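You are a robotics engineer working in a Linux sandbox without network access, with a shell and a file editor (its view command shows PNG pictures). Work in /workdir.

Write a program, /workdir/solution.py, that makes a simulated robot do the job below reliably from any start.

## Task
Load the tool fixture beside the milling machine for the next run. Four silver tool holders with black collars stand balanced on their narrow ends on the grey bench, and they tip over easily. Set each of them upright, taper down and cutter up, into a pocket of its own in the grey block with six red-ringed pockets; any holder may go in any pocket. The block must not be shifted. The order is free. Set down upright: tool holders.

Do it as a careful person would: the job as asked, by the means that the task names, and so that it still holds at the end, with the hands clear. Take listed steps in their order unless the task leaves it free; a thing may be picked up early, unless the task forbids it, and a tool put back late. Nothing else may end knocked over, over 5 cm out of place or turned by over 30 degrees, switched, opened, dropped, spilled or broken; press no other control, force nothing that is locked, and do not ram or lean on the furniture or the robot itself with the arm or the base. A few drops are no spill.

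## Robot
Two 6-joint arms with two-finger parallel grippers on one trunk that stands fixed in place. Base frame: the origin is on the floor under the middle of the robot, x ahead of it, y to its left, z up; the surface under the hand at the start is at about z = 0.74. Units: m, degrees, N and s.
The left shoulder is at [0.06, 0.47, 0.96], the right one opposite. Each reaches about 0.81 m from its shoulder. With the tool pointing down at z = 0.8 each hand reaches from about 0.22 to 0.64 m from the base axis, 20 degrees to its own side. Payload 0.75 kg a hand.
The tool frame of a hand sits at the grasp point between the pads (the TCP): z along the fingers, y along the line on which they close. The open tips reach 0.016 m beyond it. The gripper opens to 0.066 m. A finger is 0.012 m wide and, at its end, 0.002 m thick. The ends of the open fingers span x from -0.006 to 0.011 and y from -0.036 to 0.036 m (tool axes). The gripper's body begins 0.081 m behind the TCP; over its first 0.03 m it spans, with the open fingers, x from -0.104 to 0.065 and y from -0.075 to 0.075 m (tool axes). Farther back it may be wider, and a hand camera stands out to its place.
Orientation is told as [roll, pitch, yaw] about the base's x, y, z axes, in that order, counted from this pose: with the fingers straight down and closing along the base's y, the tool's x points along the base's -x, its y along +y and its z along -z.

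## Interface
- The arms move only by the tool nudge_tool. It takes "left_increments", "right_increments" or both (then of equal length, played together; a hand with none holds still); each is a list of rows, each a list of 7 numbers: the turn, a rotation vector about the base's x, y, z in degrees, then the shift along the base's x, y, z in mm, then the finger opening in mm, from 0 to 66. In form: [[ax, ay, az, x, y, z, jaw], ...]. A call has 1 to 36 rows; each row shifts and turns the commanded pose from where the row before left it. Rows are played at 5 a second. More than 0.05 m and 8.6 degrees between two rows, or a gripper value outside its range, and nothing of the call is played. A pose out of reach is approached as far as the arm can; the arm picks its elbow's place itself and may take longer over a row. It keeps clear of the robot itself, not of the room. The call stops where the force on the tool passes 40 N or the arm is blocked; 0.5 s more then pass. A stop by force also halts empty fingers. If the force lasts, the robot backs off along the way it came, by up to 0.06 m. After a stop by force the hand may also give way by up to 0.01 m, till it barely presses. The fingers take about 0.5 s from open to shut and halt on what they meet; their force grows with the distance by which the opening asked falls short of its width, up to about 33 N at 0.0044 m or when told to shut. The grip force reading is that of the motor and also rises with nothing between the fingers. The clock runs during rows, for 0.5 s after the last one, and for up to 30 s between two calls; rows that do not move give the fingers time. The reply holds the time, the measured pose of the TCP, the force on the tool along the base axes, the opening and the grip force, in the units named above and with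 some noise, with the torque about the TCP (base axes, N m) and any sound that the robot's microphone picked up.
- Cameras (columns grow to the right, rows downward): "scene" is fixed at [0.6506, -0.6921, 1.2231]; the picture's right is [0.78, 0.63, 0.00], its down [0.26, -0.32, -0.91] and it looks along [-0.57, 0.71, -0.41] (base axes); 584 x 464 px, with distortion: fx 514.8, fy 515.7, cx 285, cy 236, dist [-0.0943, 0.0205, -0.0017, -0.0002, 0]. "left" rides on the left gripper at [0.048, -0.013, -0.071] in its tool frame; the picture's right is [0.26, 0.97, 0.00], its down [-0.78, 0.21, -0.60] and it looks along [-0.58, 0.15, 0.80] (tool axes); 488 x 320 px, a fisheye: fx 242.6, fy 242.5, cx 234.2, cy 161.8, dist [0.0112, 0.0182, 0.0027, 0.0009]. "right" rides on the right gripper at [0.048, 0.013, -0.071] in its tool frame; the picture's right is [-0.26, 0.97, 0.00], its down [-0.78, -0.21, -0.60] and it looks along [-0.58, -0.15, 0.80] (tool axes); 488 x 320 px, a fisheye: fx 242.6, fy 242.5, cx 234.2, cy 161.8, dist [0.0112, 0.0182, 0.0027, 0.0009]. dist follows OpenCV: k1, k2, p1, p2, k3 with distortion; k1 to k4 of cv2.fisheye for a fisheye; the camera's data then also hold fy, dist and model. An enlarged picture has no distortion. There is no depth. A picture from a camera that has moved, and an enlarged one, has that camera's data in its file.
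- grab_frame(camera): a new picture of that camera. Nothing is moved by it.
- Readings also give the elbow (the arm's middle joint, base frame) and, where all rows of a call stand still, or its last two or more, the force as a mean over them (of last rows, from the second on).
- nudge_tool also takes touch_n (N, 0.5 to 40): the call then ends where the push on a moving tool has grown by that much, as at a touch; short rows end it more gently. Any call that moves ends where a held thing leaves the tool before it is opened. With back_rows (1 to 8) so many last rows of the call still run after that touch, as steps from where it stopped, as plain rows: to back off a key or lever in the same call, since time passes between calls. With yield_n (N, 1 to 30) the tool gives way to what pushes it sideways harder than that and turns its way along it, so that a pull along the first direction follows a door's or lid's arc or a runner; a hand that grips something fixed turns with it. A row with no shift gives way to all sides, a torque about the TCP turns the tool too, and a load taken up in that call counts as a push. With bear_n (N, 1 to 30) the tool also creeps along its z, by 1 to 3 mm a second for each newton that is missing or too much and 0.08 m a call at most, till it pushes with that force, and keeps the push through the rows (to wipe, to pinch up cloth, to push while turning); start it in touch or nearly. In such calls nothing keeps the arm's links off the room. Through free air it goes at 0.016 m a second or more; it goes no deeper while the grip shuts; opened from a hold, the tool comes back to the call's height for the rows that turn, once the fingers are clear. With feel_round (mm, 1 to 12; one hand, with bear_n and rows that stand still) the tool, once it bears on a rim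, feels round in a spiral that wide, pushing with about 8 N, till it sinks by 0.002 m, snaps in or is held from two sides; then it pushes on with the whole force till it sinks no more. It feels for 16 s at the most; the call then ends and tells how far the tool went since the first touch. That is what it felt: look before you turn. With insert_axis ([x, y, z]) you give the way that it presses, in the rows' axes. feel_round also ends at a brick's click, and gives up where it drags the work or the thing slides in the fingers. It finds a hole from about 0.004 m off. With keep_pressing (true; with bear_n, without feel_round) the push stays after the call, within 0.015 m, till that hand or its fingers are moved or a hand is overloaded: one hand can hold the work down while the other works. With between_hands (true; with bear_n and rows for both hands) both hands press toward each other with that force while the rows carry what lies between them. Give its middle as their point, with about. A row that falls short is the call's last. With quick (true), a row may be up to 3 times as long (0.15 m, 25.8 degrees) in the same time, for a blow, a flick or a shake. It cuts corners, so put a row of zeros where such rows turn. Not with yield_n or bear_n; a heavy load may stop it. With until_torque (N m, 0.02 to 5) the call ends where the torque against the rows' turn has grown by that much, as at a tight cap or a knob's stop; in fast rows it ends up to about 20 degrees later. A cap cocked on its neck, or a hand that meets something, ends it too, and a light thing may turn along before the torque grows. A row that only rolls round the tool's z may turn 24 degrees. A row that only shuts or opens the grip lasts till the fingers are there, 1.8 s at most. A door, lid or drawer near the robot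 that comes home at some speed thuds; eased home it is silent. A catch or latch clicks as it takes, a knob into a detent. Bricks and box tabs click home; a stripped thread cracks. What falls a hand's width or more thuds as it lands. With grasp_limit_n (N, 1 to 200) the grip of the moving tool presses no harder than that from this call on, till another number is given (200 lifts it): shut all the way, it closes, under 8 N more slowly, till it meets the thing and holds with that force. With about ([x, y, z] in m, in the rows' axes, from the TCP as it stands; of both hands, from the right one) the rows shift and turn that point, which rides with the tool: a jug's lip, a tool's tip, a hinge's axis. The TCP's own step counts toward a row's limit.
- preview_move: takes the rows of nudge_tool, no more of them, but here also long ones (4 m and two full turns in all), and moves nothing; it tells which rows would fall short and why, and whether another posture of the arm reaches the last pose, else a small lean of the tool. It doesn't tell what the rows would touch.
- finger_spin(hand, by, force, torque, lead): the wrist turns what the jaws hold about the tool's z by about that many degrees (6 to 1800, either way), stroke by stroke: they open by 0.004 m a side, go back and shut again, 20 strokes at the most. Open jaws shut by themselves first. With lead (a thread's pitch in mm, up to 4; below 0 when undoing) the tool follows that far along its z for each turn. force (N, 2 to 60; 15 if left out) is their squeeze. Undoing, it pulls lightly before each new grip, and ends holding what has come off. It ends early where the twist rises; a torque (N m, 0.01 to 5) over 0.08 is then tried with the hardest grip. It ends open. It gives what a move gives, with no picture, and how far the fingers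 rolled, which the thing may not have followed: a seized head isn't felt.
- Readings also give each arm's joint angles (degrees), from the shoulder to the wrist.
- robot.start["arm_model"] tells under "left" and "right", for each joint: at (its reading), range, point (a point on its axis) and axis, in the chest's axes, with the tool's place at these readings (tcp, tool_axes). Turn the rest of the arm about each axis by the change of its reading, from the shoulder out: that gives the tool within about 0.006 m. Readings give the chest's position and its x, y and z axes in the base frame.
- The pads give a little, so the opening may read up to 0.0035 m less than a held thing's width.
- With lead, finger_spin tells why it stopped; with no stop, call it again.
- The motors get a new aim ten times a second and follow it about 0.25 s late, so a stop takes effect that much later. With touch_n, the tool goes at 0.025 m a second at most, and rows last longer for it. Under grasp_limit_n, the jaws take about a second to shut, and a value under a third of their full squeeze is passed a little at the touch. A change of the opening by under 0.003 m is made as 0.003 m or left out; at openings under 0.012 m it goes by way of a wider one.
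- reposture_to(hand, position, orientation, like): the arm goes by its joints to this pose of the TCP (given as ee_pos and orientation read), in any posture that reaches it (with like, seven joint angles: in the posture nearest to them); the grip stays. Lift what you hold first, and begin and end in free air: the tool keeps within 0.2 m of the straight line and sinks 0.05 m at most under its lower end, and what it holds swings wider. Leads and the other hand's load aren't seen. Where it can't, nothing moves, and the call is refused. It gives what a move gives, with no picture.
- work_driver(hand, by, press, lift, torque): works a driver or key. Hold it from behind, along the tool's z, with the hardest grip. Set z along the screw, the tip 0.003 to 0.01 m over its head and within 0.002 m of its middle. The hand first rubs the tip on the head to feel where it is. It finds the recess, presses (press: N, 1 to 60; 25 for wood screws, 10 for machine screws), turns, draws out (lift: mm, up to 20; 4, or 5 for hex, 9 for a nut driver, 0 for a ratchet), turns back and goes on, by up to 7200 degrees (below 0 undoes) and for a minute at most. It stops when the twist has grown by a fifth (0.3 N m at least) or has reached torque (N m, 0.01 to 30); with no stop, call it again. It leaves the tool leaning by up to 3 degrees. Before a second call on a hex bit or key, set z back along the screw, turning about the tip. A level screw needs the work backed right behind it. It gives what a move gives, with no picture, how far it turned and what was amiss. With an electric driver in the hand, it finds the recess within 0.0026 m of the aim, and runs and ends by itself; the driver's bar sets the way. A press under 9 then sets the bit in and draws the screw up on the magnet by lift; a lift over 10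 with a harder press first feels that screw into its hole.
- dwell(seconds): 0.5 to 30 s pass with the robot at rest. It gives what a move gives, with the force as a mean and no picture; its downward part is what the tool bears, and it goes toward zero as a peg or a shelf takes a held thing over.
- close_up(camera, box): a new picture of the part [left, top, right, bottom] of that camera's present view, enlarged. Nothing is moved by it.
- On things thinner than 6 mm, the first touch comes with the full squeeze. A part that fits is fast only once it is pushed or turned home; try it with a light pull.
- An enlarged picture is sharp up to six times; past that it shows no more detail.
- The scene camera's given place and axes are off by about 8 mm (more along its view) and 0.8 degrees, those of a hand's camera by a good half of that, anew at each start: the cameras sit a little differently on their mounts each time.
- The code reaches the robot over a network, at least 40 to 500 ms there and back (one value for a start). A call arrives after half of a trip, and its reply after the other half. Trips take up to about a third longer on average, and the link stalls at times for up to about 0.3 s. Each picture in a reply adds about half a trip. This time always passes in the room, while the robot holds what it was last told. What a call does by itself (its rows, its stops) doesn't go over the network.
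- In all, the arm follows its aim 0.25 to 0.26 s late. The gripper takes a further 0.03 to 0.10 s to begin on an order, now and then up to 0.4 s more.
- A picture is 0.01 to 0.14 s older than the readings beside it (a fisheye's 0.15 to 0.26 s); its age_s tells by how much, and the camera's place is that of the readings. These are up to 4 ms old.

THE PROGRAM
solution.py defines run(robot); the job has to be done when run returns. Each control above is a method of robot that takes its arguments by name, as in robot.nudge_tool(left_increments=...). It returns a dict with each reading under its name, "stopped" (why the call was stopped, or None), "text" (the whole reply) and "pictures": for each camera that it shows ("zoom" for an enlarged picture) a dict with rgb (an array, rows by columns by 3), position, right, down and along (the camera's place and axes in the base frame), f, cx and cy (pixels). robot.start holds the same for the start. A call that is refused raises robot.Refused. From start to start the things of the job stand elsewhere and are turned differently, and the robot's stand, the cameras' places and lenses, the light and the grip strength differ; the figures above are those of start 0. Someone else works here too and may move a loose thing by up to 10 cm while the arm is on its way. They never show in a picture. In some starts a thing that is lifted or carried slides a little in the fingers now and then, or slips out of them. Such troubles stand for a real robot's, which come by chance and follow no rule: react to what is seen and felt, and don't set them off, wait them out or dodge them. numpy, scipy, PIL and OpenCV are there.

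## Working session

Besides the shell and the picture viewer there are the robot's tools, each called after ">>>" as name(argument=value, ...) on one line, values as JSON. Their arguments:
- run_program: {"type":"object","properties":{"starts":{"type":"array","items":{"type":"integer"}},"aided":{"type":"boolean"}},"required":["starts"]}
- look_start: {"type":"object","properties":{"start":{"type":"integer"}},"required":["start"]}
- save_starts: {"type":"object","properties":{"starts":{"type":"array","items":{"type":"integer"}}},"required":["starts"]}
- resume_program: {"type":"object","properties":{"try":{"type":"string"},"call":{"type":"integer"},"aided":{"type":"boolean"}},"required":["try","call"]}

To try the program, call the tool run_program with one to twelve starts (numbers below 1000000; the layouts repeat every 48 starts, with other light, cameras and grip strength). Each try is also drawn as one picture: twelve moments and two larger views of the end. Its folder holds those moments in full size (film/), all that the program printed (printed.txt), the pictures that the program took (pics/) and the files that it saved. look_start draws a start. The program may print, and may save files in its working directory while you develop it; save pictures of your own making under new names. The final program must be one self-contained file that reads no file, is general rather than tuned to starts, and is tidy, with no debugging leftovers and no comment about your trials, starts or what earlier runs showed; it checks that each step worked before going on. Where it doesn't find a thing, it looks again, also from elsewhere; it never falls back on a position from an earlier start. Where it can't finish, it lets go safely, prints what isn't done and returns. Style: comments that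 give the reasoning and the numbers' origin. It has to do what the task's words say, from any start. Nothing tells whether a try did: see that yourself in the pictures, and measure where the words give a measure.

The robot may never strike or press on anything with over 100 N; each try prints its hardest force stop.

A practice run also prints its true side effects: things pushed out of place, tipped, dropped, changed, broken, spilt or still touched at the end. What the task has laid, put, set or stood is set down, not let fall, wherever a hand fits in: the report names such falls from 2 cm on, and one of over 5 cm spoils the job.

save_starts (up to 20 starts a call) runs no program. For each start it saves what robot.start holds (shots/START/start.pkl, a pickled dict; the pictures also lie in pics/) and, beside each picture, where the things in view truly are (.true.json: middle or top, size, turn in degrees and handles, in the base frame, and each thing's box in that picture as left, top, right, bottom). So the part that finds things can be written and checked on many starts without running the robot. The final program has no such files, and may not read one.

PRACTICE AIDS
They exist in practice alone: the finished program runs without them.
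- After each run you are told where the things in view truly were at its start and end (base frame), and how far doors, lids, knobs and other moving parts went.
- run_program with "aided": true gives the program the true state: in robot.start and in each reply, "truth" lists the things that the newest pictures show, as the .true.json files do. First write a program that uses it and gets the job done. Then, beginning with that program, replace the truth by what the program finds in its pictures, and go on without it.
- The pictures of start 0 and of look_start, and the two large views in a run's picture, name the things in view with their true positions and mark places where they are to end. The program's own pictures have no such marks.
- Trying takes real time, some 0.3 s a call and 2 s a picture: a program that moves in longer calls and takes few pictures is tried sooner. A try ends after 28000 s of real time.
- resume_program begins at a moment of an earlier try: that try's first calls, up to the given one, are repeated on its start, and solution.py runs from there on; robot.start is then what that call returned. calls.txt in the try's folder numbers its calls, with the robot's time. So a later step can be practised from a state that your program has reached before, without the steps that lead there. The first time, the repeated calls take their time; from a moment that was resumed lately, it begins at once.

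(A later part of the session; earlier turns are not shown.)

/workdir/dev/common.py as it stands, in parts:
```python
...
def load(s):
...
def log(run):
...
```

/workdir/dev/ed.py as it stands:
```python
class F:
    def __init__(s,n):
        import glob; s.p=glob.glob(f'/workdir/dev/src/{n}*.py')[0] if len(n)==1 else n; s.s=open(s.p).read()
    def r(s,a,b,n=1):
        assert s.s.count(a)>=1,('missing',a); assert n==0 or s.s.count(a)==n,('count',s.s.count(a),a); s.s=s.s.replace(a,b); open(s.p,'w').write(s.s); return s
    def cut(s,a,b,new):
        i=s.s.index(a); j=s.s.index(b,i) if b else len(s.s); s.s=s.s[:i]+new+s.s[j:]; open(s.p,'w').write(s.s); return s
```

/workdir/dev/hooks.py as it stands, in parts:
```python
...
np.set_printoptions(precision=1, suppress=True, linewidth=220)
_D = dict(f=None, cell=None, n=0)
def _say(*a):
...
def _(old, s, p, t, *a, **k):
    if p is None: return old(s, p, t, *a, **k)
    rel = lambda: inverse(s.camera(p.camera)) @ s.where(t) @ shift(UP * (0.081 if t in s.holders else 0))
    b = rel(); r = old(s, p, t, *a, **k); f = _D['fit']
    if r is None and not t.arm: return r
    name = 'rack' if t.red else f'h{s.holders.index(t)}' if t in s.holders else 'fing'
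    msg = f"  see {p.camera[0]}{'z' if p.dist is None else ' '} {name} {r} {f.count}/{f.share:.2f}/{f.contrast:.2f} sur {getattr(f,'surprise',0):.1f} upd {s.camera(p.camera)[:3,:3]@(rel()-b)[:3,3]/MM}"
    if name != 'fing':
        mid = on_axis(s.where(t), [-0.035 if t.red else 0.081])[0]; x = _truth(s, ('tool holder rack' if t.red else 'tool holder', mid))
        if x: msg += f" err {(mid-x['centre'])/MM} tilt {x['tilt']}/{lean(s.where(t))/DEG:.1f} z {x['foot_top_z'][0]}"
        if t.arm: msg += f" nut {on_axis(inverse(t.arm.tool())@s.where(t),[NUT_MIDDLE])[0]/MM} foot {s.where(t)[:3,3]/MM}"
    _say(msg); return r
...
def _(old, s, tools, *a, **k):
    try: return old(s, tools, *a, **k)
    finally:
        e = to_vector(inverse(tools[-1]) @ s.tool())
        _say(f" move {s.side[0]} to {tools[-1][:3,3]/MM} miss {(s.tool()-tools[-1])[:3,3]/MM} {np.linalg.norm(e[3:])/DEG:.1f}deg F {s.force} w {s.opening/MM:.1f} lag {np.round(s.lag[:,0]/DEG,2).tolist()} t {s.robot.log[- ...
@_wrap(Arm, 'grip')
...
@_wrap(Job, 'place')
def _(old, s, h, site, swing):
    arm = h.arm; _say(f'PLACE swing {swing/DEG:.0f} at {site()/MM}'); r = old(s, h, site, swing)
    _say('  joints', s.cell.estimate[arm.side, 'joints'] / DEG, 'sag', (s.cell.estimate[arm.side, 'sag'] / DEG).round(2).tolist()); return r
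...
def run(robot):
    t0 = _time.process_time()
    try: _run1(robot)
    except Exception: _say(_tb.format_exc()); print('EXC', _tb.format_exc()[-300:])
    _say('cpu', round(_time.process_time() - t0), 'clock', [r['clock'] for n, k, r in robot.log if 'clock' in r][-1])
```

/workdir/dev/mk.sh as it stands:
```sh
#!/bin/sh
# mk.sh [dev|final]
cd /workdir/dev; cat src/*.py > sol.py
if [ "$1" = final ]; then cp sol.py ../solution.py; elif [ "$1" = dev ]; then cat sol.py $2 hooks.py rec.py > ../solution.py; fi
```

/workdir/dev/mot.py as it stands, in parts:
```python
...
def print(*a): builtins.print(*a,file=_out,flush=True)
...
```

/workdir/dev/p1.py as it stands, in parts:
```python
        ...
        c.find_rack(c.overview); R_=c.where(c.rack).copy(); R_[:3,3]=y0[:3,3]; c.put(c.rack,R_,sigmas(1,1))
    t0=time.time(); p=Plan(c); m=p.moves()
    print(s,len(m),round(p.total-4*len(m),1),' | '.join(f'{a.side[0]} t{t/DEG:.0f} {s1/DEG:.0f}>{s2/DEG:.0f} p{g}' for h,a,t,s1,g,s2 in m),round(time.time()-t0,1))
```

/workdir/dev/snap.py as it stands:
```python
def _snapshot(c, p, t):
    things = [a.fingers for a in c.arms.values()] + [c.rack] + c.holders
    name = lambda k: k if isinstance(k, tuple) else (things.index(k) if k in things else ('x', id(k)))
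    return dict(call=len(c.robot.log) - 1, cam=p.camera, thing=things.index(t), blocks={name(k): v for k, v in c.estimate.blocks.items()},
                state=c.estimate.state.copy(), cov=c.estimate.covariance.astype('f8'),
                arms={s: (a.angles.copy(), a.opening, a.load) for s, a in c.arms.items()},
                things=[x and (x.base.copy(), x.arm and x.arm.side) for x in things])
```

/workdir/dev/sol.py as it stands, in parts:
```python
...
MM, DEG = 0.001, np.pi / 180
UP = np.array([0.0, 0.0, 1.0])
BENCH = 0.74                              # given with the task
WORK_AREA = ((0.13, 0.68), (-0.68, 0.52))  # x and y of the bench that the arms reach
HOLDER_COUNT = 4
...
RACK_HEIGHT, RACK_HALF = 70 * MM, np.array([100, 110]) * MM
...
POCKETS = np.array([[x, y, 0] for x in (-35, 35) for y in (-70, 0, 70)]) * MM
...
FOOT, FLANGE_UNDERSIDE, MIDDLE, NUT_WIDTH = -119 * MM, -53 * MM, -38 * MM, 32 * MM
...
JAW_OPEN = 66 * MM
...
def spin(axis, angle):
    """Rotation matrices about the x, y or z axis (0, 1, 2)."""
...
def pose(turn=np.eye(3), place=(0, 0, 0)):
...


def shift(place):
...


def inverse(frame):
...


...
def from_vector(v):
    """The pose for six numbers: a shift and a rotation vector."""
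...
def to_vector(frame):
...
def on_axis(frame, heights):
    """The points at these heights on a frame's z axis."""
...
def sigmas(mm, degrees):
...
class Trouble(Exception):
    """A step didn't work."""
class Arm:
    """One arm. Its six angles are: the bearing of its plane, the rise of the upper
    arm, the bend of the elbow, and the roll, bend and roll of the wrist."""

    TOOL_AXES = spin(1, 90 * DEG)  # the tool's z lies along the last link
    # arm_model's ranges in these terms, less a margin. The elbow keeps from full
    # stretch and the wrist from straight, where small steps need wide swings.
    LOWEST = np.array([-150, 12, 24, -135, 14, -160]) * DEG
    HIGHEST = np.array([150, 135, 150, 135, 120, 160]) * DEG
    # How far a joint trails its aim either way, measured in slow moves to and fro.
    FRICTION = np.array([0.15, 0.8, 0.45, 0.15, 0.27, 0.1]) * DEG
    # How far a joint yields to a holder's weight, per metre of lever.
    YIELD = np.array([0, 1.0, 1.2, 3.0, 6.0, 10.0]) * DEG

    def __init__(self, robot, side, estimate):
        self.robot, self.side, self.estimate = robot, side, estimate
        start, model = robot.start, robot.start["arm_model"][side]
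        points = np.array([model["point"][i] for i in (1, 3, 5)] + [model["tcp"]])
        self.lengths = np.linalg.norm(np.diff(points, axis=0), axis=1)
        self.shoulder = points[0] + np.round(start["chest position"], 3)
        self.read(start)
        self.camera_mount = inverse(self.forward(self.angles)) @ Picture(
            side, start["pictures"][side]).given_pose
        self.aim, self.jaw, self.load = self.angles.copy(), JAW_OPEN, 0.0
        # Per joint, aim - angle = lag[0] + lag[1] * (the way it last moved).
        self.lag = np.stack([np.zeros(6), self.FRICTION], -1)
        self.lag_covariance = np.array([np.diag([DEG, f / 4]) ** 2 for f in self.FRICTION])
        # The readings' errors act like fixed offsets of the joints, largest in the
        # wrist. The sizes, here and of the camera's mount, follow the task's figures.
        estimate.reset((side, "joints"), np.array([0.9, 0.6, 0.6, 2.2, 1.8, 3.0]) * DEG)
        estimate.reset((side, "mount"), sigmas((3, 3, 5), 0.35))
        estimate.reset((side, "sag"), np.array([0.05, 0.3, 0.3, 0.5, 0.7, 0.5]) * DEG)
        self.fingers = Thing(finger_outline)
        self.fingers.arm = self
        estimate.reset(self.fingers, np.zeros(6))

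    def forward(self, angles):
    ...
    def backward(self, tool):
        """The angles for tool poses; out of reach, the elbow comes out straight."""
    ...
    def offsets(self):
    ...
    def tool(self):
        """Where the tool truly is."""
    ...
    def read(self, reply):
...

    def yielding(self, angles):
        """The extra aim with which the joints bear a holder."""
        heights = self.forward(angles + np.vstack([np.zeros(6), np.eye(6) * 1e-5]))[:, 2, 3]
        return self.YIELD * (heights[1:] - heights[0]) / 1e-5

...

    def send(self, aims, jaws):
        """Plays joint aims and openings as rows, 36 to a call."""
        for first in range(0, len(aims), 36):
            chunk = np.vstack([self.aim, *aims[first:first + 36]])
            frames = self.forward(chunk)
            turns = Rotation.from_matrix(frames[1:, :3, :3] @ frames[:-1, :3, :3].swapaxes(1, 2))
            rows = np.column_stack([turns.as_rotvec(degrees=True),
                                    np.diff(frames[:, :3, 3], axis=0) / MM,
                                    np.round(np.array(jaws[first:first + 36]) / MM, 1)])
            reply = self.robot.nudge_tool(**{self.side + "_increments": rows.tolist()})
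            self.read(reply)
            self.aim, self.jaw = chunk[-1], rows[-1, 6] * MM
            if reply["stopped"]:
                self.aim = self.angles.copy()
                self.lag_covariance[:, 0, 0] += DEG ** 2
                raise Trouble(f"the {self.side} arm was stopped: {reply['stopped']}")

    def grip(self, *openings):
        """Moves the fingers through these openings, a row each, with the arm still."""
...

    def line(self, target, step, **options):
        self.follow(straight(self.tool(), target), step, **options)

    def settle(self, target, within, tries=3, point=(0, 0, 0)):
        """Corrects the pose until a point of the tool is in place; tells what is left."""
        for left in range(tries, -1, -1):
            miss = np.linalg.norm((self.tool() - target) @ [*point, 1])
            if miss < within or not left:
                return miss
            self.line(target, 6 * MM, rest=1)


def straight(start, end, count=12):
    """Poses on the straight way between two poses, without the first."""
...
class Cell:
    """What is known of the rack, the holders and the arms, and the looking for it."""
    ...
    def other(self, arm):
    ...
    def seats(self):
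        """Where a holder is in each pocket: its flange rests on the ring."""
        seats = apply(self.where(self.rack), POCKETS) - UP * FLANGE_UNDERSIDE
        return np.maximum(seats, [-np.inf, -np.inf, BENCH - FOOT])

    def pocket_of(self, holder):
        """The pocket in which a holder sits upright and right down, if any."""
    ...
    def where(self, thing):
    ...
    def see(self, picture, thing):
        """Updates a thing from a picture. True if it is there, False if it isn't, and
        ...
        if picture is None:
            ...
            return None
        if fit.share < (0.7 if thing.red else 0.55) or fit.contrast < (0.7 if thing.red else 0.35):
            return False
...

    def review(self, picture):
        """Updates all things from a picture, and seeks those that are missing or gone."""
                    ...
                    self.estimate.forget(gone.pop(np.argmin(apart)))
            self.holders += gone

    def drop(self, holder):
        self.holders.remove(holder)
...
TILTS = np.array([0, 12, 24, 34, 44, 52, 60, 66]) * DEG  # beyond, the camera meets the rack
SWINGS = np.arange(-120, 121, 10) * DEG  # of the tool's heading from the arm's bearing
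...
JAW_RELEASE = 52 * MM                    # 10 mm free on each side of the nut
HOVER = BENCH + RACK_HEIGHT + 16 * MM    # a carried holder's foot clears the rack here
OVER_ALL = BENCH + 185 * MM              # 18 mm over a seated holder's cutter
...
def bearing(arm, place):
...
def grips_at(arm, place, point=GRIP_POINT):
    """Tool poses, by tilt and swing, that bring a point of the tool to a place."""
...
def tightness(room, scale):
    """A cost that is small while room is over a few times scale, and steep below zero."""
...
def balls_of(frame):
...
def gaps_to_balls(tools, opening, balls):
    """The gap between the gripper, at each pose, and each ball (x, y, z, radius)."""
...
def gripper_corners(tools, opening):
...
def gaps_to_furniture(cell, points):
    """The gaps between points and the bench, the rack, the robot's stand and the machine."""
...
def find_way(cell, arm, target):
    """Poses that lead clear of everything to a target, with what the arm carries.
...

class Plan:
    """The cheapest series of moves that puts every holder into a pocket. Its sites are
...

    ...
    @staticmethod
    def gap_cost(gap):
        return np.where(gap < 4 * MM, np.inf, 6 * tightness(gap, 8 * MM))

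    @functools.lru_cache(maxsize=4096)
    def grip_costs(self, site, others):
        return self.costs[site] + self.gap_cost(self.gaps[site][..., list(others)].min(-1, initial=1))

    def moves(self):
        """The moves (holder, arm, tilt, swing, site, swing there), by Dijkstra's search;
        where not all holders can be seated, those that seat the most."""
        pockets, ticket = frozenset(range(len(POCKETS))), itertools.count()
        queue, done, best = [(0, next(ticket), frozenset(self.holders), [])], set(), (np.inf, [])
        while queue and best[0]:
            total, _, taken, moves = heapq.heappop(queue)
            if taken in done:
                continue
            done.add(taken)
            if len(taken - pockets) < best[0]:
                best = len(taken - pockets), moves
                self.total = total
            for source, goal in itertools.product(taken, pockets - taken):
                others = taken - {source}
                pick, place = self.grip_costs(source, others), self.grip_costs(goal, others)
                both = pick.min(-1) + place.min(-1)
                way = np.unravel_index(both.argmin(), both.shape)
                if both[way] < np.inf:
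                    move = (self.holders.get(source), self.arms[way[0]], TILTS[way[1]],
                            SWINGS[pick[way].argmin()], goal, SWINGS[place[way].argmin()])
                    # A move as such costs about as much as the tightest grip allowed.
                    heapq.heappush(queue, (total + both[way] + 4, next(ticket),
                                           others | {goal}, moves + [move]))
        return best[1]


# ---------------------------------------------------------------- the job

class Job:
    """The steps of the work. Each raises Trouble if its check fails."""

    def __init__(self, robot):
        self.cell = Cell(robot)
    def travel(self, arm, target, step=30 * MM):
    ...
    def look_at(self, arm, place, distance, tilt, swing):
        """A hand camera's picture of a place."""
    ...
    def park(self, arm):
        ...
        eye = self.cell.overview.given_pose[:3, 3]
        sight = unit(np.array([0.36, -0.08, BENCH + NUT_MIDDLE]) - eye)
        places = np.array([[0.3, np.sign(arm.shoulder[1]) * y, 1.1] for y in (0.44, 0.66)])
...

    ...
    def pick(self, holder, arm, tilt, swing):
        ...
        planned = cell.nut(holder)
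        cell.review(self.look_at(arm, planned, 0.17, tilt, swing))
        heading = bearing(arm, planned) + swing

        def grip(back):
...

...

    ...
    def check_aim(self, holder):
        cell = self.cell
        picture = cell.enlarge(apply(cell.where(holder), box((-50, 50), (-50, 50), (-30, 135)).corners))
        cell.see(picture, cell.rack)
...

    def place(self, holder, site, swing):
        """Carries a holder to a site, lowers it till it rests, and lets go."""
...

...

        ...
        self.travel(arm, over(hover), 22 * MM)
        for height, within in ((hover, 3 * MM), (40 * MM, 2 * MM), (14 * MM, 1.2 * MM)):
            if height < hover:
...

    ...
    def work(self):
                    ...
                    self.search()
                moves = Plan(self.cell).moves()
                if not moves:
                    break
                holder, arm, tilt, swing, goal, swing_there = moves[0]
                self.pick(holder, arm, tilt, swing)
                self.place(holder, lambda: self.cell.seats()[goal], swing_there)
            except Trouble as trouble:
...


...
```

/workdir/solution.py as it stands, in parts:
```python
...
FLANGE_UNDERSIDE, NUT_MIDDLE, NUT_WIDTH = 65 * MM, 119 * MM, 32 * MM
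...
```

```bash
cd /workdir/dev; export OMP_NUM_THREADS=1 OPENBLAS_NUM_THREADS=1
for s in 1 5; do grep 'rack True' ../runs/008_start$s/dbg.txt | cut -c1-100 | awk 'NR<9||NR%12==0'; done
cat > l1.py <<'E'
from common import *; from sol import *; import sys
np.set_printoptions(precision=2,suppress=True,linewidth=200)
D=[]
for ri,run in enumerate(sys.argv[1:]):
    L=log(run)
    class R: pass
    r=R(); r.start=L[0][2]; c=Cell(r); cmd={s:a.forward(a.angles) for s,a in c.arms.items()}; last={s:a.angles for s,a in c.arms.items()}
    for n,k,rep in L[1:]:
        if n!='nudge_tool': continue
        s=[x for x in c.arms if x+'_increments' in k][0]; a=c.arms[s]; Q=[a.backward(cmd[s])]
        for row in np.array(k[s+'_increments']):
            cmd[s]=pose(Rotation.from_rotvec(row[:3]*DEG).as_matrix()@cmd[s][:3,:3],cmd[s][:3,3]+row[3:6]*MM); Q.append(a.backward(cmd[s]))
        q0=a.angles; a.read(rep); Q=np.array(Q)
        if rep['stopped']: break
        # play model
        q=q0.copy(); way=np.zeros(6); run_=np.zeros(6)
        for d in np.diff(Q,axis=0): run_=np.where(run_*d<0,d,run_+d)
        D.append(dict(id=(ri,s),e=(Q[-1]-a.angles)/DEG,run=run_/DEG,q=a.angles,lever=a.yielding(a.angles)/np.maximum(a.YIELD,1e-9),load=float(a.opening<0.04 and rep[s+'_ee_pos'][2]>0.875),size=np.abs(Q[-1]-Q[0])/DEG,ja=rep[s+'_joint angles'],T=a.forward(a.angles)))
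pickle.dump(D,open('lag.pkl','wb'))
ids=sorted({d['id'] for d in D})
for j in range(6):
    S=[d for d in D if abs(d['run'][j])>[1,2.5,2,2,1.5,2][j]]
    def com(d):  # levers of tool x and z offsets
        F=a.forward(d['q']+np.array([[0]*6,np.eye(6)[j]*1e-5])); return (F[1,2,:]-F[0,2,:])/1e-5
    A=np.array([[np.sign(d['run'][j]),np.sign(d['run'][j])*(d['size'].max()>20),*com(d)[[0,2,3]],d['load']*d['lever'][j],d['q'][j],1] for d in S]); y=np.array([d['e'][j] for d in S])
    x=np.linalg.lstsq(A,y,rcond=1e-4)[0]; B=np.hstack([A,[[d['id']==i for i in ids] for d in S]]); x2=np.linalg.lstsq(B,y,rcond=1e-4)[0]
    print(j,len(S),'[way,way*big,lx,lz,ltcp,load,q,1]',x,'rms',(y-A@x).std().round(2),'| per start',x2[:7],(y-B@x2).std().round(2))
for d in D[:12]: print(d['id'],d['q']/DEG,np.array(d['ja']),d['e'])
E
python l1.py 007_start0 008_start{1..8}
```

```text
[1]   see sz rack True 232/1.00/1.00 sur 1.2 upd [ 0.  -2.6  1.4] err [-5.4 -0.4  0. ] tilt 0/0.0 z 
[4]   see l  rack True 196/0.98/1.00 sur 2.1 upd [-2.3 -3.1  5.5] err [1.9 4.9 0. ] tilt 0/0.0 z 0.7
[6]   see l  rack True 232/0.94/1.00 sur 1.3 upd [ 0.   1.3 -0.5] err [ 0.2  5.7 -0. ] tilt 0/0.0 z 
[8]   see l  rack True 227/0.99/1.00 sur 1.3 upd [ 0.7 -0.9  0.1] err [-0.3  4.7 -0. ] tilt 0/0.0 z 
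[11]   see r  rack True 215/0.99/0.99 sur 1.8 upd [7.2 2.1 5.6] err [-2.2  3.8  0. ] tilt 0/0.0 z 0.
[13]   see r  rack True 231/0.99/1.00 sur 2.6 upd [-6.   4.5 -2.6] err [-5.6  1.3  0. ] tilt 0/0.0 z
[15]   see r  rack True 232/0.97/1.00 sur 0.7 upd [ 0.3 -0.2  0.3] err [-5.6  1.2 -0.1] tilt 0/0.0 z
[28]   see sz rack True 62/0.97/1.00 sur 0.5 upd [-0.  -0.4  0.2] err [-5.3  1.  -0.3] tilt 0/0.0 z 
[36]   see sz rack True 195/0.95/0.98 sur 0.4 upd [-0.  -0.1  0. ] err [-5.7  1.  -0.2] tilt 0/0.1 z
[1]   see sz rack True 232/0.97/0.97 sur 1.4 upd [ 2.3 -3.4  1.1] err [-9.7  0.5  0. ] tilt 0/0.0 z 
[4]   see l  rack True 204/1.00/1.00 sur 2.4 upd [ -2.7 -11.5   8.9] err [-0.6  5.8  0. ] tilt 0/0.0
[6]   see l  rack True 232/0.98/1.00 sur 0.9 upd [ 1.3  0.  -0.1] err [-0.6  6.3  0. ] tilt 0/0.0 z 
[8]   see l  rack True 232/0.99/1.00 sur 1.0 upd [-0.3 -0.9  0.1] err [-1.5  5.9 -0. ] tilt 0/0.0 z 
[11]   see r  rack True 206/1.00/0.99 sur 2.1 upd [  0.5 -20.   -5.6] err [-0.8  5.4 -0.1] tilt 0/0.
[13]   see r  rack True 231/0.98/1.00 sur 1.7 upd [0.3 0.1 1.2] err [ 0.8  5.4 -0.1] tilt 0/0.0 z 0.
[15]   see r  rack True 232/0.98/1.00 sur 1.5 upd [1.  0.4 0.5] err [ 2.5  5.2 -0.2] tilt 0/0.0 z 0.
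[18]   see l  rack True 79/0.82/0.81 sur 2.1 upd [-2.   0.2 -1.8] err [ 2.1  4.4 -0.3] tilt 0/0.0 z 
[41]   see sz rack True 183/0.92/0.98 sur 0.6 upd [ 0.1 -0.1  0. ] err [ 3.2  3.2 -0.3] tilt 0/0.1 z
[112]   see sz rack True 174/0.79/0.93 sur 0.6 upd [ 0.1 -0.1  0. ] err [ 2.2  3.4 -0.5] tilt 0/0.1 
0 196 [way,way*big,lx,lz,ltcp,load,q,1] [ 0.35 -0.5   0.    0.    0.    0.    0.34  0.11] rms 0.54 | per start [ 0.18  0.01 -0.   -0.    0.    0.   -0.54] 0.24
1 310 [way,way*big,lx,lz,ltcp,load,q,1] [ 1.12 -0.1   0.61 -1.36  6.64  1.08  1.09 -3.09] rms 0.37 | per start [ 1.12 -0.12  0.49 -1.92  5.93  0.92  0.82] 0.34
2 241 [way,way*big,lx,lz,ltcp,load,q,1] [  0.45  -0.02  -0.54   5.54 -21.34   0.89   0.84  -6.61] rms 0.52 | per start [  0.4    0.04  -0.46   5.07 -14.55   0.76   0.7 ] 0.43
3 110 [way,way*big,lx,lz,ltcp,load,q,1] [-0.07  0.31  0.7  -2.8  -0.56  1.39  2.3   0.11] rms 0.83 | per start [ 0.11  0.04  0.66 -2.3  -0.46  0.72  2.09] 0.59
4 317 [way,way*big,lx,lz,ltcp,load,q,1] [ 0.22  0.12  0.47 -2.34 -0.47  0.03  0.15 -1.55] rms 0.72 | per start [ 0.16  0.29  0.03 -4.28 -0.86  2.89  0.62] 0.59
5 193 [way,way*big,lx,lz,ltcp,load,q,1] [ 0.36 -0.34 -0.6   0.    0.    0.   -0.04  0.38] rms 0.98 | per start [ 0.29 -0.15 -7.96  0.   -0.   -0.    0.05] 0.55
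(0, 'right') [  6.38 100.28  92.73   0.8   97.86  -0.71] [  6.4 -21.5   0.  103.9   0.8  97.9  -0.7] [ 0.6   0.99  0.73 -0.65 -0.68  0.61]
(0, 'left') [-61.28  42.45  41.35  -1.24  79.73   1.81] [61.3 36.4  0.  52.5  1.2 79.8 -1.9] [-0.44  0.04  0.15  0.78 -0.63 -0.24]
(0, 'left') [-40.03  49.51  63.11 -34.05  65.93  71.29] [ 40.   29.3   0.   74.3  34.   66.  -71.3] [-0.3   2.8   1.44  0.62 -1.8  -0.04]
(0, 'left') [-85.44  56.83  72.35  34.85  58.54 -78.39] [ 85.4  22.    0.   83.5 -34.8  58.6  78.3] [-0.03 -0.7  -1.17 -0.22  0.69 -0.15]
(0, 'left') [ -6.57 100.73  91.27  -1.68  98.49  -2.62] [  6.5 -21.9   0.  102.5   1.7  98.5   2.5] [-0.42  1.04  0.48  0.77 -0.44 -0.53]
(0, 'right') [48.72 80.03 96.61  0.87 61.54 -2.15] [ 48.7  -1.3   0.  107.8   0.9  61.6  -2.2] [ 0.3  -1.18 -1.07 -1.03 -0.44  0.48]
(0, 'right') [ 86.41  85.58 112.46 -40.8   60.33  98.79] [ 86.4  -6.8   0.  123.6 -40.7  60.4  98.7] [-0.47 -1.24 -1.28  0.54  0.25 -0.26]
(0, 'right') [ 12.21  80.31 106.41  38.79  63.28 -91.96] [ 12.2  -1.5   0.  117.6  38.7  63.3 -92. ] [ 0.65 -0.25 -0.05 -0.18 -1.82  0.28]
(0, 'right') [ 22.72 102.16 123.41  -0.21  66.35  -0.09] [ 22.7 -23.4   0.  134.7  -0.2  66.4  -0.2] [ 0.81 -0.35  0.22 -0.86 -1.    1.21]
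(0, 'right') [ 25.4   95.01 124.32  -0.55  61.12   3.17] [ 25.4 -16.2   0.  135.5  -0.6  61.2   3.1] [ 0.99 -1.7   0.1  -0.94 -0.86  1.75]
(0, 'right') [ 25.68  90.72 128.31  -0.6   52.84   3.74] [ 25.7 -12.    0.  139.5  -0.6  52.9   3.7] [ 0.79 -1.46 -0.1  -0.93 -0.72  1.56]
(0, 'right') [ 25.56  87.45 130.43  -0.55  46.94   3.64] [ 25.5  -8.7   0.  141.6  -0.6  47.    3.6] [ 0.57 -1.82 -0.14 -0.92 -0.8   1.33]
```

```bash
cd /workdir/dev; export OMP_NUM_THREADS=1 OPENBLAS_NUM_THREADS=1
cat > l2.py <<'E'
from common import *; from sol import *; import sys
np.set_printoptions(precision=2,suppress=True,linewidth=200)
D=pickle.load(open('lag.pkl','rb')); ids=sorted({d['id'] for d in D})
class R: pass
r=R(); r.start=load(0)[0]; a=Cell(r).arms['left']
for mode in ('none','joint','cart','both'):
    A=[];y=[];J=[]
    for d in D:
        F=a.forward(d['q']+np.vstack([np.zeros(6),np.eye(6)*1e-5])); G=(F[1:,2,:]-F[0,2,:])/1e-5
        Jac=np.hstack([F[1:,:3,3]-F[0,:3,3],to_vector(inverse(F[0])@F[1:])[:,3:]]).T/1e-5; Ji=np.linalg.inv(Jac)*sigmas(1,1)/DEG
        Wr=G[:,3]-0.2*G[:,2]
        for j in range(6):
            if abs(d['run'][j])<[1,2.5,2,2,1.5,2][j]: continue
            sh=np.zeros((6,8)); sh[j]=[np.sign(d['run'][j]),np.sign(d['run'][j])*(d['size'].max()>20),G[j,0],G[j,2],Wr[j],d['load']*G[j,3],d['q'][j],1]
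            ps=np.zeros((len(ids),12)); ps[ids.index(d['id'])]=[*np.eye(6)[j]*(mode in('joint','both')),*Ji[j]*(mode in('cart','both'))]
            A.append(np.r_[sh.ravel(),ps.ravel()]); y.append(d['e'][j]); J.append(j)
    A,y,J=map(np.array,(A,y,J)); x=np.linalg.solve(A.T@A+np.diag([1e-3]*48+[0.01]*(A.shape[1]-48)),A.T@y); res=y-A@x
    print(mode,[res[J==j].std().round(2) for j in range(6)])
print(x[:48].reshape(6,8)); print(x[48:].reshape(-1,12)[:8])
E
python l2.py; python - <<'E'
from common import *
L=log('007_start0')
for i in (2,5): print(L[i][2]['text'][:900]); print()
E
```

```text
none [np.float64(0.54), np.float64(0.37), np.float64(0.52), np.float64(0.83), np.float64(0.72), np.float64(0.98)]
joint [np.float64(0.24), np.float64(0.34), np.float64(0.43), np.float64(0.59), np.float64(0.59), np.float64(0.55)]
cart [np.float64(0.16), np.float64(0.23), np.float64(0.22), np.float64(0.22), np.float64(0.21), np.float64(0.25)]
both [np.float64(0.14), np.float64(0.22), np.float64(0.21), np.float64(0.2), np.float64(0.21), np.float64(0.24)]
[[ 0.15 -0.    0.    0.    0.    0.    0.02 -0.02]
 [ 1.11 -0.14  0.   -0.11  4.11  0.89  0.21 -0.97]
 [ 0.39  0.04  0.06  0.81 -6.19  0.67  0.02 -1.38]
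 [ 0.16 -0.09 -0.4  -1.    0.    4.69  0.76  0.01]
 [ 0.2   0.07 -0.16 -0.65  0.    1.63  0.1  -0.82]
 [ 0.18 -0.    0.42  0.    0.    0.    0.3   0.03]]
[[-0.08  0.08 -0.26 -0.2   0.21 -0.01  0.8   1.15 -4.69 -1.17  0.6  -0.01]
 [-0.11  0.17  0.06  0.07  0.07 -0.04  1.6   2.27 -2.18  0.76  0.65 -0.04]
 [ 0.16 -0.21  0.22  0.07 -0.26  0.05 -1.46 -1.86 -3.11 -0.8   0.48  0.05]
 [ 0.03  0.37  0.07 -0.05  0.05  0.01  0.92  0.35 -4.19  0.96  0.73  0.01]
 [ 0.02 -0.19 -0.23  0.12  0.19 -0.03  0.32 -0.69 -2.1   0.95  0.62 -0.03]
 [-0.07  0.04 -0.07  0.04  0.03 -0.08  0.53  0.19 -3.76  1.    0.64 -0.08]
 [ 0.02 -0.02  0.41  0.02 -0.3   0.    0.94 -2.08 -1.43 -0.89  0.6   0.  ]
 [-0.06  0.04  0.04 -0.11 -0.04  0.06  1.06  0.57 -0.13  0.01  0.79  0.06]]
clock: 3.5
left_ee_pos: [0.3297, 0.1288, 1.0055]
left_orientation: [0.7, 0.6, 0.0]
left_wrist_force: [1.7, -2.5, 3.3]
left_wrist_torque: [0.22, 0.17, 0.02]
left_gripper_width: 0.0661
left_grasp_force: 0.1
left_joint angles: [51.7, 15.9, 0.0, 79.3, 0.1, 85.7, 51.6]
left_elbow: [0.1458, 0.3609, 1.232]
right_ee_pos: [0.2999, -0.4404, 1.1007]
right_orientation: [0.8, 0.3, 7.2]
right_wrist_force: [11.9, 3.2, 8.5]
right_wrist_torque: [-0.15, 0.39, -0.04]
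right_gripper_width: 0.0661
right_grasp_force: 0.1
right_joint angles: [6.4, -21.5, 0.0, 103.9, 0.8, 97.9, -0.7]
right_elbow: [0.0061, -0.476, 1.261]
right joints allow a turn about the tool's z of: [170.0, -170.0]
chest position: [-0.0002, -0.0001, 0.9601]
chest axes: [[1.0, 0.0, 0.0], [0.0, 1.0, 0.0], [0.0, 0.0, 1.0]]

clock: 11.4
left_ee_pos: [0.4031, 0.0484, 0.956]
left_orientation: [-4.6, -33.5, -98.6]
left_wrist_force: [15.7, -14.5, -1.6]
left_wrist_torque: [-0.04, -0.32, 0.18]
left_gripper_width: 0.0661
left_grasp_force: 0.1
left_joint angles: [40.0, 29.3, 0.0, 74.3, 34.0, 66.0, -71.3]
left_elbow: [0.212, 0.342, 1.193]
right_ee_pos: [0.2991, -0.4409, 1.1004]
right_orientation: [0.8, 0.3, 7.1]
right_wrist_force: [8.2, 0.7, 3.6]
right_wrist_torque: [-0.09, 0.12, -0.07]
right_gripper_width: 0.0661
right_grasp_force: 0.0
right_joint angles: [6.3, -21.6, 0.0, 104.1, 0.8, 97.9, -0.8]
right_elbow: [0.0051, -0.476, 1.2609]
left joints allow a turn about the tool's z of: [100.0, -240.0]
chest position: [-0.0002, -0.0001, 0.9601]
chest axes: [[1.0, 0.0, 0.0], [0.0, 1.0, 0.0], [0.0, 0.0, 1.0]]
```

```bash
cd /workdir/dev; export OMP_NUM_THREADS=1 OPENBLAS_NUM_THREADS=1
cat > l3.py <<'E'
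from common import *; from sol import *; import sys
np.set_printoptions(precision=2,suppress=True,linewidth=200)
X=[]
for run in sys.argv[1:]:
    for n,k,r in log(run)[1:]:
        if n=='nudge_tool':
            s=list(k)[0].split('_')[0]; X.append((r[s+'_joint angles'][3]-11.2,np.linalg.norm(r[s+'_wrist_force']),r[s+'_gripper_width']<0.04))
            if r['stopped']: print(run,X[-1],r[s+'_wrist_force'],r['stopped'])
X=np.array(X)
for b in range(20,100,8):
    m=(X[:,0]>b)&(X[:,0]<=b+8); print(b,m.sum(),np.sort(X[m&(X[:,2]==0),1])[-4:],np.sort(X[m&(X[:,2]==1),1])[-4:])
E
python l3.py 007_start0 008_start{1..8}
sed -e "s/sh\[j\]=\[.*/sh[j]=[np.sign(d['run'][j]),np.sign(d['run'][j])*abs(Wr[j]),0,G[j,2]*(j>2),Wr[j],d['load']*G[j,3],0,1]/" -e "s/('none','joint','cart','both')/('cart',)/" l2.py > l4.py; python l4.py
```

```text
008_start8 (39.2, np.float64(10.774970997640782), True) [5.5, 9.2, 1.1] stopped in row 9 (right hand): the force on the tool passed its limit at 40 N (the readings are from after the stop); the commanded pose is now the measured one
20 0 [] []
28 0 [] []
36 12 [ 8.94 17.33 24.53 25.78] [30.61 30.85 33.38 34.65]
44 42 [24.89 25.38 26.3  26.92] [31.83 32.1  32.38 33.23]
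52 42 [23.26 23.4  24.56 24.82] [21.31 22.46 24.87 27.69]
60 32 [20.8  21.43 22.22 23.57] [23.28 25.34 25.62 27.48]
68 29 [12.08 14.37 17.58 19.36] [20.82 21.12 22.57 23.05]
76 76 [16.21 16.41 17.32 19.41] [20.12 20.93 21.62 21.77]
84 49 [14.99 15.59 16.04 18.76] [ 5.42  5.45  9.54 17.57]
92 40 [14.54 14.9  14.97 15.18] [14.48 15.75 15.87 17.43]
cart [np.float64(0.16), np.float64(0.16), np.float64(0.22), np.float64(0.22), np.float64(0.21), np.float64(0.25)]
[[ 0.15  0.    0.    0.    0.    0.    0.   -0.03]
 [ 0.3   2.    0.    0.    3.92  0.99  0.   -0.47]
 [ 0.26  0.58  0.    0.   -2.83  0.76  0.   -0.94]
 [ 0.09  0.03  0.    0.19 -0.    4.75  0.   -0.01]
 [ 0.23 -0.08  0.   -0.38  0.    1.29  0.   -0.27]
 [ 0.2   0.    0.    0.    0.    0.    0.    0.01]]
[[ 0.    0.    0.    0.    0.    0.    0.66  0.21 -6.11 -1.08  0.48  0.01]
 [ 0.    0.    0.    0.    0.    0.    0.62  1.64 -4.71  0.73  0.67  0.  ]
 [ 0.    0.    0.    0.    0.    0.   -0.33 -1.05 -6.81 -0.93  0.46 -0.01]
 [ 0.    0.    0.    0.    0.    0.   -0.1  -0.08 -5.95  0.97  0.64  0.02]
 [ 0.    0.    0.    0.    0.    0.    1.08 -0.67 -3.36  0.87  0.52 -0.04]
 [ 0.    0.    0.    0.    0.    0.    0.46  0.04 -6.18  0.97  0.61 -0.11]
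 [ 0.    0.    0.    0.    0.    0.    0.21 -1.48 -5.5  -0.89  0.72  0.02]
 [ 0.    0.    0.    0.    0.    0.    0.74  0.3  -3.05 -0.01  0.77  0.09]]
```

```bash
cd /workdir/dev; export OMP_NUM_THREADS=1 OPENBLAS_NUM_THREADS=1
python - <<'E'
from ed import F
F('a').r("(-0.68, 0.52)","(-0.62, 0.5)")
f=F('d')
f.cut("    # How far a joint trails its aim either way","    def __init__",'''
''')
f.r("[-150, 12, 24, -135, 14, -160]","[-150, 12, 28, -135, 14, -160]")
f.cut("        self.aim, self.jaw, self.load = ","        # The readings' errors",'''        self.jaw, self.load = JAW_OPEN, 0.0
        self.start_afresh()
''')
f.cut("    def yielding(self","    def send(",'''    def start_afresh(self):
        """Counts the aims from the present pose, under which the arm has already sunk."""
        self.aim = self.angles.copy()
        self.lag = np.concatenate([sigmas((0, 0, -5), (0, 0.6, 0)),
                                   np.array([0, -0.47, -0.94, 0, -0.1, 0]) * DEG, np.ones(12)])
        self.lag_covariance = np.diag(np.concatenate([
            sigmas(2, (1, 0.3, 0.2)), np.full(6, 0.2 * DEG), np.full(12, 0.15)]) ** 2)

    def lag_terms(self, angles, way, load):
        """The matrix that turns self.lag into how far each joint trails its aim.

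        The terms: an offset of the commanded pose, one of each joint, friction against
        the way a joint last moved, and its yielding to the weight of the hand and of
        a holder. Their sizes are fitted to readings; self.lag refines them."""
        heights = self.forward(angles + np.vstack([np.zeros(6), np.eye(6) * 1e-5]))[:, 2]
        slopes = (heights[1:] - heights[0]) / 1e-5
        to_tool, to_wrist = slopes[:, 3], slopes[:, 3] - self.lengths[2] * slopes[:, 2]  # levers
        friction = [0.15, 0.3, 0.26, 0.12, 0.23, 0.2] + np.abs(to_wrist) * [0, 2, 0.6, 0, 0, 0]
        weight = to_wrist * [0, 3.9, -2.8, 0, 0, 0] + load * to_tool * [0, 1, 0.8, 4.7, 1.3, 0]
        moves = np.hstack([np.eye(6)[:, :3] @ self.forward(angles)[:3, :3], np.eye(6)[:, 3:]])
        offset = (self.backward(self.forward(angles) @ from_vector(moves * 1e-5)) - angles) / 1e-5
        return np.hstack([offset.T, np.eye(6), np.diag(way * friction * DEG), np.diag(weight * DEG)])

    def follow(self, tools, step, load=None):
        """Takes the tool through closely spaced true poses, by step (m) a row."""
        middle, edge = (self.lag_terms(self.angles, way, self.load) @ self.lag for way in (0, 1))
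        way = np.clip((self.aim - self.angles - middle) / (edge - middle), -1, 1)
        self.load = self.load if load is None else load
        path = self.paced(np.vstack([self.angles, self.backward(tools) - self.offsets()]), step)
        # Each joint's aim leads it by its friction, on the side to which it moves.
        aims, run = [], np.zeros(6)
        for last, angles in zip(path, path[1:]):
            change = angles - last
            way = np.clip(way + change / (0.06 * DEG), -1, 1)
            run = np.where(run * change < 0, change, run + change)
            aims.append(angles + self.lag_terms(angles, way, self.load) @ self.lag)
        self.send(aims + aims[-1:], [self.jaw] * (len(aims) + 1))
        self.learn_lag(way, np.abs(run) > 0.12 * DEG, np.abs(path[-1] - path[0]).max())

    def paced(self, path, step):
        """Joint angles row by row along a path, easing in and out."""
        moves = to_vector(inverse(self.forward(path[:-1])) @ self.forward(path[1:]))
        # A row turns the tool by 5 degrees at most (the limit is 8.6), a joint by 8.
        rows = np.max([np.linalg.norm(moves[:, :3], axis=1) / step,
                       np.linalg.norm(moves[:, 3:], axis=1) / (5 * DEG),
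                       np.abs(np.diff(path, axis=0)).max(1) / (8 * DEG)], axis=0)
        # In a stretched arm friction alone reads as over 30 N, close to the stop at 40.
        rows *= np.interp(path[1:, 2], (40 * DEG, 70 * DEG), (2, 1))
        rows = np.concatenate([[0], np.cumsum(rows + 1e-9)])
        speeds = np.convolve(np.ones(int(np.ceil(rows[-1]))), np.ones(3 if rows[-1] > 1 else 1))
        times = np.concatenate([[0], np.cumsum(speeds)]) / speeds.sum() * rows[-1]
        return np.stack([np.interp(times, rows, joint) for joint in path.T], -1)

    def learn_lag(self, way, moved, distance):
        """A Kalman step on how far the joints that have moved stopped from their aims."""
        self.lag_covariance[6:12, 6:12] += np.eye(6) * min(0.04 * DEG + 0.005 * distance, 0.2 * DEG) ** 2
        terms = self.lag_terms(self.angles, way, self.load)
        noise = np.diag(np.where(moved, 0.08 * DEG, 2 * DEG) ** 2)
        gain = self.lag_covariance @ terms.T @ np.linalg.inv(terms @ self.lag_covariance @ terms.T + noise)
        self.lag += gain @ (self.aim - self.angles - terms @ self.lag)
        self.lag_covariance -= gain @ terms @ self.lag_covariance
        self.lag[12:] = np.clip(self.lag[12:], 0.5, 1.5)

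''')
f.r('''                self.aim = self.angles.copy()
                self.lag_covariance[:, 0, 0] += DEG ** 2
''','''                self.start_afresh()
''').r("self.line(target, 6 * MM, rest=1)","self.line(target, 6 * MM)").r("def line(self, target, step, **options):","def line(self, target, step, load=None):").r("step, **options)","step, load)")

f=F('f')
f.r("HOVER = BENCH + RACK_HEIGHT + 16 * MM    # a carried holder's foot clears the rack here","HOVER = BENCH + RACK_HEIGHT - FOOT + 16 * MM  # at this height a holder clears the rack")
f.cut("class Plan:",None,'''def gap_cost(gap):
    return np.where(gap < 4 * MM, np.inf, 6 * tightness(gap, 8 * MM))


def judge_grips(cell, arm, grips, opening, frames):
    """The cost of taking or leaving a holder with these tool poses, and the gap that
    the gripper then leaves to a holder at each of the frames."""
    # The hand comes in along its fingers and lifts straight up, or the reverse.
    tools = np.array([shift(UP * lift) @ grips for lift in (0, 0.04, HOVER + FOOT - BENCH)]
                     + [grips @ shift(-UP * back) for back in (0.03, 0.06)])
    margin, elbow = arm.margin(tools).min(0), arm.backward(tools)[..., 2].min(0)
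    cost = (np.where(margin < 0, np.inf, 2 * tightness(margin, 6 * DEG))
            + 6 * tightness(elbow - arm.LOWEST[2], 10 * DEG)  # stops by friction, see paced
            + gap_cost(gaps_to_furniture(cell, gripper_corners(tools, opening)).min((0, -1))))
    gaps = [gaps_to_balls(tools, opening, balls_of(frame)).min((0, -1)) for frame in frames]
    return cost + 0.3 * SWINGS ** 2, np.reshape(gaps, (len(frames), *cost.shape))


def sites(cell):
    """Where a holder may be set down: the six pockets, then three places on the bench
    left of the rack, where one arm can leave it for the other."""
    row = [np.column_stack(np.broadcast_arrays(x, np.arange(0.3, -0.05, -0.01), BENCH - FOOT))
           for x in (0.29, 0.35, 0.41)]
    free = [np.cumprod(gaps_to_furniture(cell, places - UP * 0.05) > 0.06).sum() for places in row]
    return np.vstack([cell.seats(), *(places[count - 1] for places, count in zip(row, free))])


def plan(cell):
    """The cheapest moves that seat all standing holders, or else as many as can be.

    A move is (holder, arm, tilt, swing, site). Dijkstra's search goes over the sets
    of taken places, which are the sites and the places where the holders stand."""
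    frames, holders = list(shift(sites(cell))), {}
    goals, pockets = frozenset(range(len(frames))), frozenset(range(len(POCKETS)))
    for holder in cell.holders:
        pocket = cell.pocket_of(holder)
        holders[len(frames) if pocket is None else pocket] = holder
        frames += [cell.where(holder)] * (pocket is None)
    places, arms = np.array(frames)[:, :3, 3], list(cell.arms.values())

    @functools.lru_cache(maxsize=None)
    def judged(index):
        opening = JAW_RELEASE if index in pockets else JAW_OPEN
        costs, gaps = map(np.array, zip(*(
            judge_grips(cell, arm, grips_at(arm, places[index]), opening, frames) for arm in arms)))
        gaps[:, np.linalg.norm(places - places[index], axis=1) < 0.06] = 0
        # The camera sees a holder's lean best with the tool tilted a little.
        return costs + 1.5 * (TILTS[:, None] - 22 * DEG) ** 2, gaps

    @functools.lru_cache(maxsize=None)
    def costs_among(index, others):
        costs, gaps = judged(index)
        return costs + gap_cost(gaps[:, list(others)].min(1, initial=1))

    ticket, done, best = itertools.count(), set(), (np.inf, [])
    queue = [(0, next(ticket), frozenset(holders), [])]
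    while queue and best[0]:
        total, _, taken, moves = heapq.heappop(queue)
        if taken in done:
            continue
        done.add(taken)
        if len(taken - pockets) < best[0]:
            best = len(taken - pockets), moves
        for source, goal in itertools.product(taken, goals - taken):
            others = taken - {source}
            pick = costs_among(source, others)
            both = pick.min(-1) + costs_among(goal, others).min(-1)
            way = np.unravel_index(both.argmin(), both.shape)
            if both[way] < np.inf:
                move = (holders.get(source), arms[way[0]], TILTS[way[1]],
                        SWINGS[pick[way].argmin()], goal)
                # A move as such costs as much as the tightest grip; balancing costs double.
                cost = total + both[way] + (4 if goal in pockets else 8)
                heapq.heappush(queue, (cost, next(ticket), others | {goal}, moves + [move]))
    return best[1]


def best_site(cell, holder, wanted):
    """The site and heading for a holder as it now sits in the fingers."""
    arm, options = holder.arm, []
    others = [cell.where(other) for other in cell.holders if other is not holder]
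    for index, place in enumerate(sites(cell)):
        if all(np.linalg.norm(balls_of(other)[:, :2] - place[:2], axis=1).min() > 0.05 for other in others):
            headings = bearing(arm, place) + SWINGS
            grips = pose(spin(2, headings), place) @ inverse(cell.where(holder)) @ arm.tool()
            costs, gaps = judge_grips(cell, arm, grips, JAW_RELEASE, others)
            costs += gap_cost(gaps.min(0, initial=1))
            extra = 0 if index == wanted else 3 if index < len(POCKETS) else 12
            options.append((costs.min() + extra, index, headings[costs.argmin()]))
    if min(options)[0] == np.inf:
        raise Trouble(f"the {arm.side} arm reaches no place for its holder")
    return min(options)[1:]

''')
f=F('g')
f.r(", rest=1","",0).r("BENCH + NUT_MIDDLE","BENCH - FOOT").r("(-30, 135)","(-150, 15)")
f.r('''        cell.review(self.look_at(arm, planned, 0.17, tilt, swing))
''','''        if holder in cell.review(self.look_at(arm, planned, 0.17, tilt, swing)):
            cell.drop(holder)
''').r("            arm.line(grip(back), step)\n","            arm.follow(find_way(cell, arm, grip(back)) if back > 0.05\n                       else straight(arm.tool(), grip(back)), step)\n")
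f.cut("    def place(self","        for height, within in",'''    def place(self, holder, wanted):
        """Carries a holder to a site, lowers it till it rests, and lets go."""
        cell, arm = self.cell, holder.arm
        index, heading = best_site(cell, holder, wanted)

        def site():
            return sites(cell)[index]

        def over(height):
            return pose(spin(2, heading), site() + UP * height) @ inverse(cell.where(holder)) @ arm.tool()

        hover = HOVER - site()[2]
        self.travel(arm, over(hover), 22 * MM)
''')
f.r("Plan(self.cell).moves()","plan(self.cell)").r("goal, swing_there = moves","goal = moves").r("lambda: self.cell.seats()[goal], swing_there","goal")
F('e').r("            self.holders += gone\n","            self.holders += gone\n        return gone\n").r("0.7 if thing.red else 0.55","0.7 if thing.red else 0.6")
F('snap.py').r("return dict(call","return dict(v=2, call")
f=F('hooks.py')
f.r("0.081 if t in","-0.038 if t in").r("else 0.081","else -0.038")
f.r("nut {on_axis(inverse(t.arm.tool())@s.where(t),[NUT_MIDDLE])[0]/MM} foot {s.where(t)[:3,3]/MM}","nut {(inverse(t.arm.tool())@s.where(t))[:3,3]/MM} ax {np.arcsin((inverse(t.arm.tool())@s.where(t))[:2,2])/DEG} foot {on_axis(s.where(t),[FOOT])[0]/MM}")
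f.r(" lag {np.round(s.lag[:,0]/DEG,2).tolist()}"," el {s.angles[2]/DEG:.0f}")
f.r("def _(old, s, h, site, swing):\n    arm = h.arm; _say(f'PLACE swing {swing/DEG:.0f} at {site()/MM}'); r = old(s, h, site, swing)","def _(old, s, h, site):\n    arm = h.arm; _say(f'PLACE {site}'); r = old(s, h, site)")
f.r("    b = rel(); r = old(s, p, t, *a, **k); f = _D['fit']\n","    sn = _snapshot(s, p, t); b = rel(); r = old(s, p, t, *a, **k); f = _D['fit']; sn['result'] = r; _S.append(sn)\n")
f.r("_D = dict(","_S = []\n"+open('snap.py').read()+"_D = dict(")
f.r("    _say('cpu'","    _pk.dump(_S, open('snaps.pkl', 'wb'))\n    _say('cpu'")
f=F('p1.py'); f.r("BENCH]","BENCH-FOOT]").r("p=Plan(c); m=p.moves()","m=plan(c)").r("round(p.total-4*len(m),1),","").r(">{s2/DEG:.0f}","").r("s1,g,s2 in","s1,g in")
E
./mk.sh dev; python p1.py | awk '$2!=4 || /t[456]/' ; (python v1.py 0 18 > o1 2>&1 & python v1.py 18 36 > o2 2>&1; wait); cat o1 o2 | grep -v ' 4 4 4 '
```

```text
2 4 r t24 -40 p4 | r t12 10 p0 | l t44 40 p5 | l t34 40 p2 2.1
3 4 r t12 0 p4 | r t44 20 p3 | r t34 -30 p0 | l t34 -40 p2 2.2
4 4 r t12 0 p1 | r t34 20 p2 | l t52 -30 p3 | l t34 30 p5 2.1
6 4 r t44 20 p3 | r t34 0 p0 | l t34 -40 p5 | r t12 -10 p2 2.2
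7 4 r t44 20 p3 | r t12 0 p2 | r t34 -10 p0 | l t34 40 p5 2.4
8 4 r t52 -20 p3 | l t44 -50 p2 | r t12 0 p0 | l t44 40 p5 2.3
10 4 r t34 10 p0 | r t12 0 p2 | l t34 40 p5 | l t44 40 p3 2.3
12 4 r t12 -30 p3 | r t34 10 p4 | r t12 10 p2 | r t44 -10 p0 2.2
13 4 r t12 0 p1 | r t34 -10 p2 | l t44 -40 p4 | l t44 40 p3 2.4
15 4 r t12 0 p2 | r t44 20 p5 | l t44 -40 p0 | l t34 30 p3 2.3
17 4 l t44 -40 p0 | r t34 -10 p1 | r t12 0 p5 | l t34 30 p3 2.3
19 4 r t12 0 p4 | r t24 10 p3 | r t24 10 p0 | l t44 40 p2 2.3
20 4 r t24 10 p3 | l t66 -50 p5 | r t12 0 p2 | r t34 10 p0 2.3
23 4 r t34 0 p0 | l t52 -40 p4 | l t44 40 p5 | r t12 0 p2 2.3
24 4 r t34 -20 p3 | l t66 60 p5 | r t12 0 p2 | r t34 -20 p0 2.3
25 4 r t12 0 p1 | r t44 20 p2 | r t34 -10 p5 | l t44 -40 p3 2.4
26 4 r t24 0 p0 | r t12 0 p2 | l t44 -40 p5 | l t44 40 p3 2.3
27 4 r t44 20 p1 | l t44 -40 p4 | r t12 0 p5 | l t34 -40 p3 2.4
28 4 r t52 20 p4 | r t24 0 p3 | r t12 0 p0 | l t44 -40 p2 2.3
29 5 r t24 0 p3 | r t12 0 p4 | r t66 20 p0 | l t24 -20 p6 | r t12 0 p2 2.4
32 4 r t44 20 p3 | r t34 10 p0 | l t52 30 p5 | r t12 0 p2 2.2
34 4 r t44 20 p3 | r t12 0 p1 | r t44 -10 p2 | l t44 -40 p5 2.2
7 FT FT rack T 232/0.98/1.00 lT 94/0.80/0.95 rT 229/0.88/1.00 4 5 5 err 26 [25, 24, 29, 24, 45] 4.0
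9 FT FT rack F 232/0.29/0.46
worst good [(8, left, 129, 0.72, 0.58, 0.009), (13, left, 131, 0.71, 0.6, 0.005), (7, scene, 185, 0.62, 0.7, 0.024), (5, left, 106, 0.78, 0.54, 0.008), (2, scene, 197, 0.77, 0.56, 0.01), (16, right, 125, 0.74, 0.6, 0.009), (3, left, 108, 0.76, 0.61, 0.008), (13, right, 140, 0.75, 0.63, 0.004)]
best bad [(7, left, 143, 0.77, 0.76, 0.047), (7, left, 171, 0.51, 0.71, 0.047), (3, scene, 185, 0.38, 0.59, 0.207), (3, scene, 91, 0.35, 0.6, 0.101), (0, right, 193, 0.37, 0.56, 0.45), (5, right, 195, 0.36, 0.56, 0.383), (14, left, 125, 0.33, 0.58, 0.146), (17, scene, 189, 0.42, 0.48, 0.329)]
23 FT FT rack T 232/1.00/1.00 lT 72/1.00/1.00 rT 223/0.97/1.00 3 4 4 err 0 [1, 2, 1, 1] 3.1
worst good [(28, scene, 83, 0.3, 0.42, 0.021), (20, scene, 108, 0.31, 0.42, 0.03), (20, scene, 124, 0.36, 0.43, 0.03), (35, left, 116, 0.51, 0.45, 0.009), (35, left, 109, 0.71, 0.35, 0.005), (33, scene, 199, 0.85, 0.43, 0.002), (29, scene, 201, 0.82, 0.48, 0.005), (25, left, 99, 0.75, 0.55, 0.002)]
best bad [(30, left, 88, 0.36, 0.73, 0.194), (18, right, 195, 0.38, 0.57, 0.349), (35, scene, 185, 0.39, 0.5, 0.184), (24, scene, 199, 0.33, 0.52, 0.122), (32, scene, 185, 0.37, 0.46, 0.317), (35, scene, 185, 0.36, 0.46, 0.203), (25, right, 193, 0.37, 0.43, 0.437), (35, scene, 185, 0.35, 0.45, 0.185)]
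```

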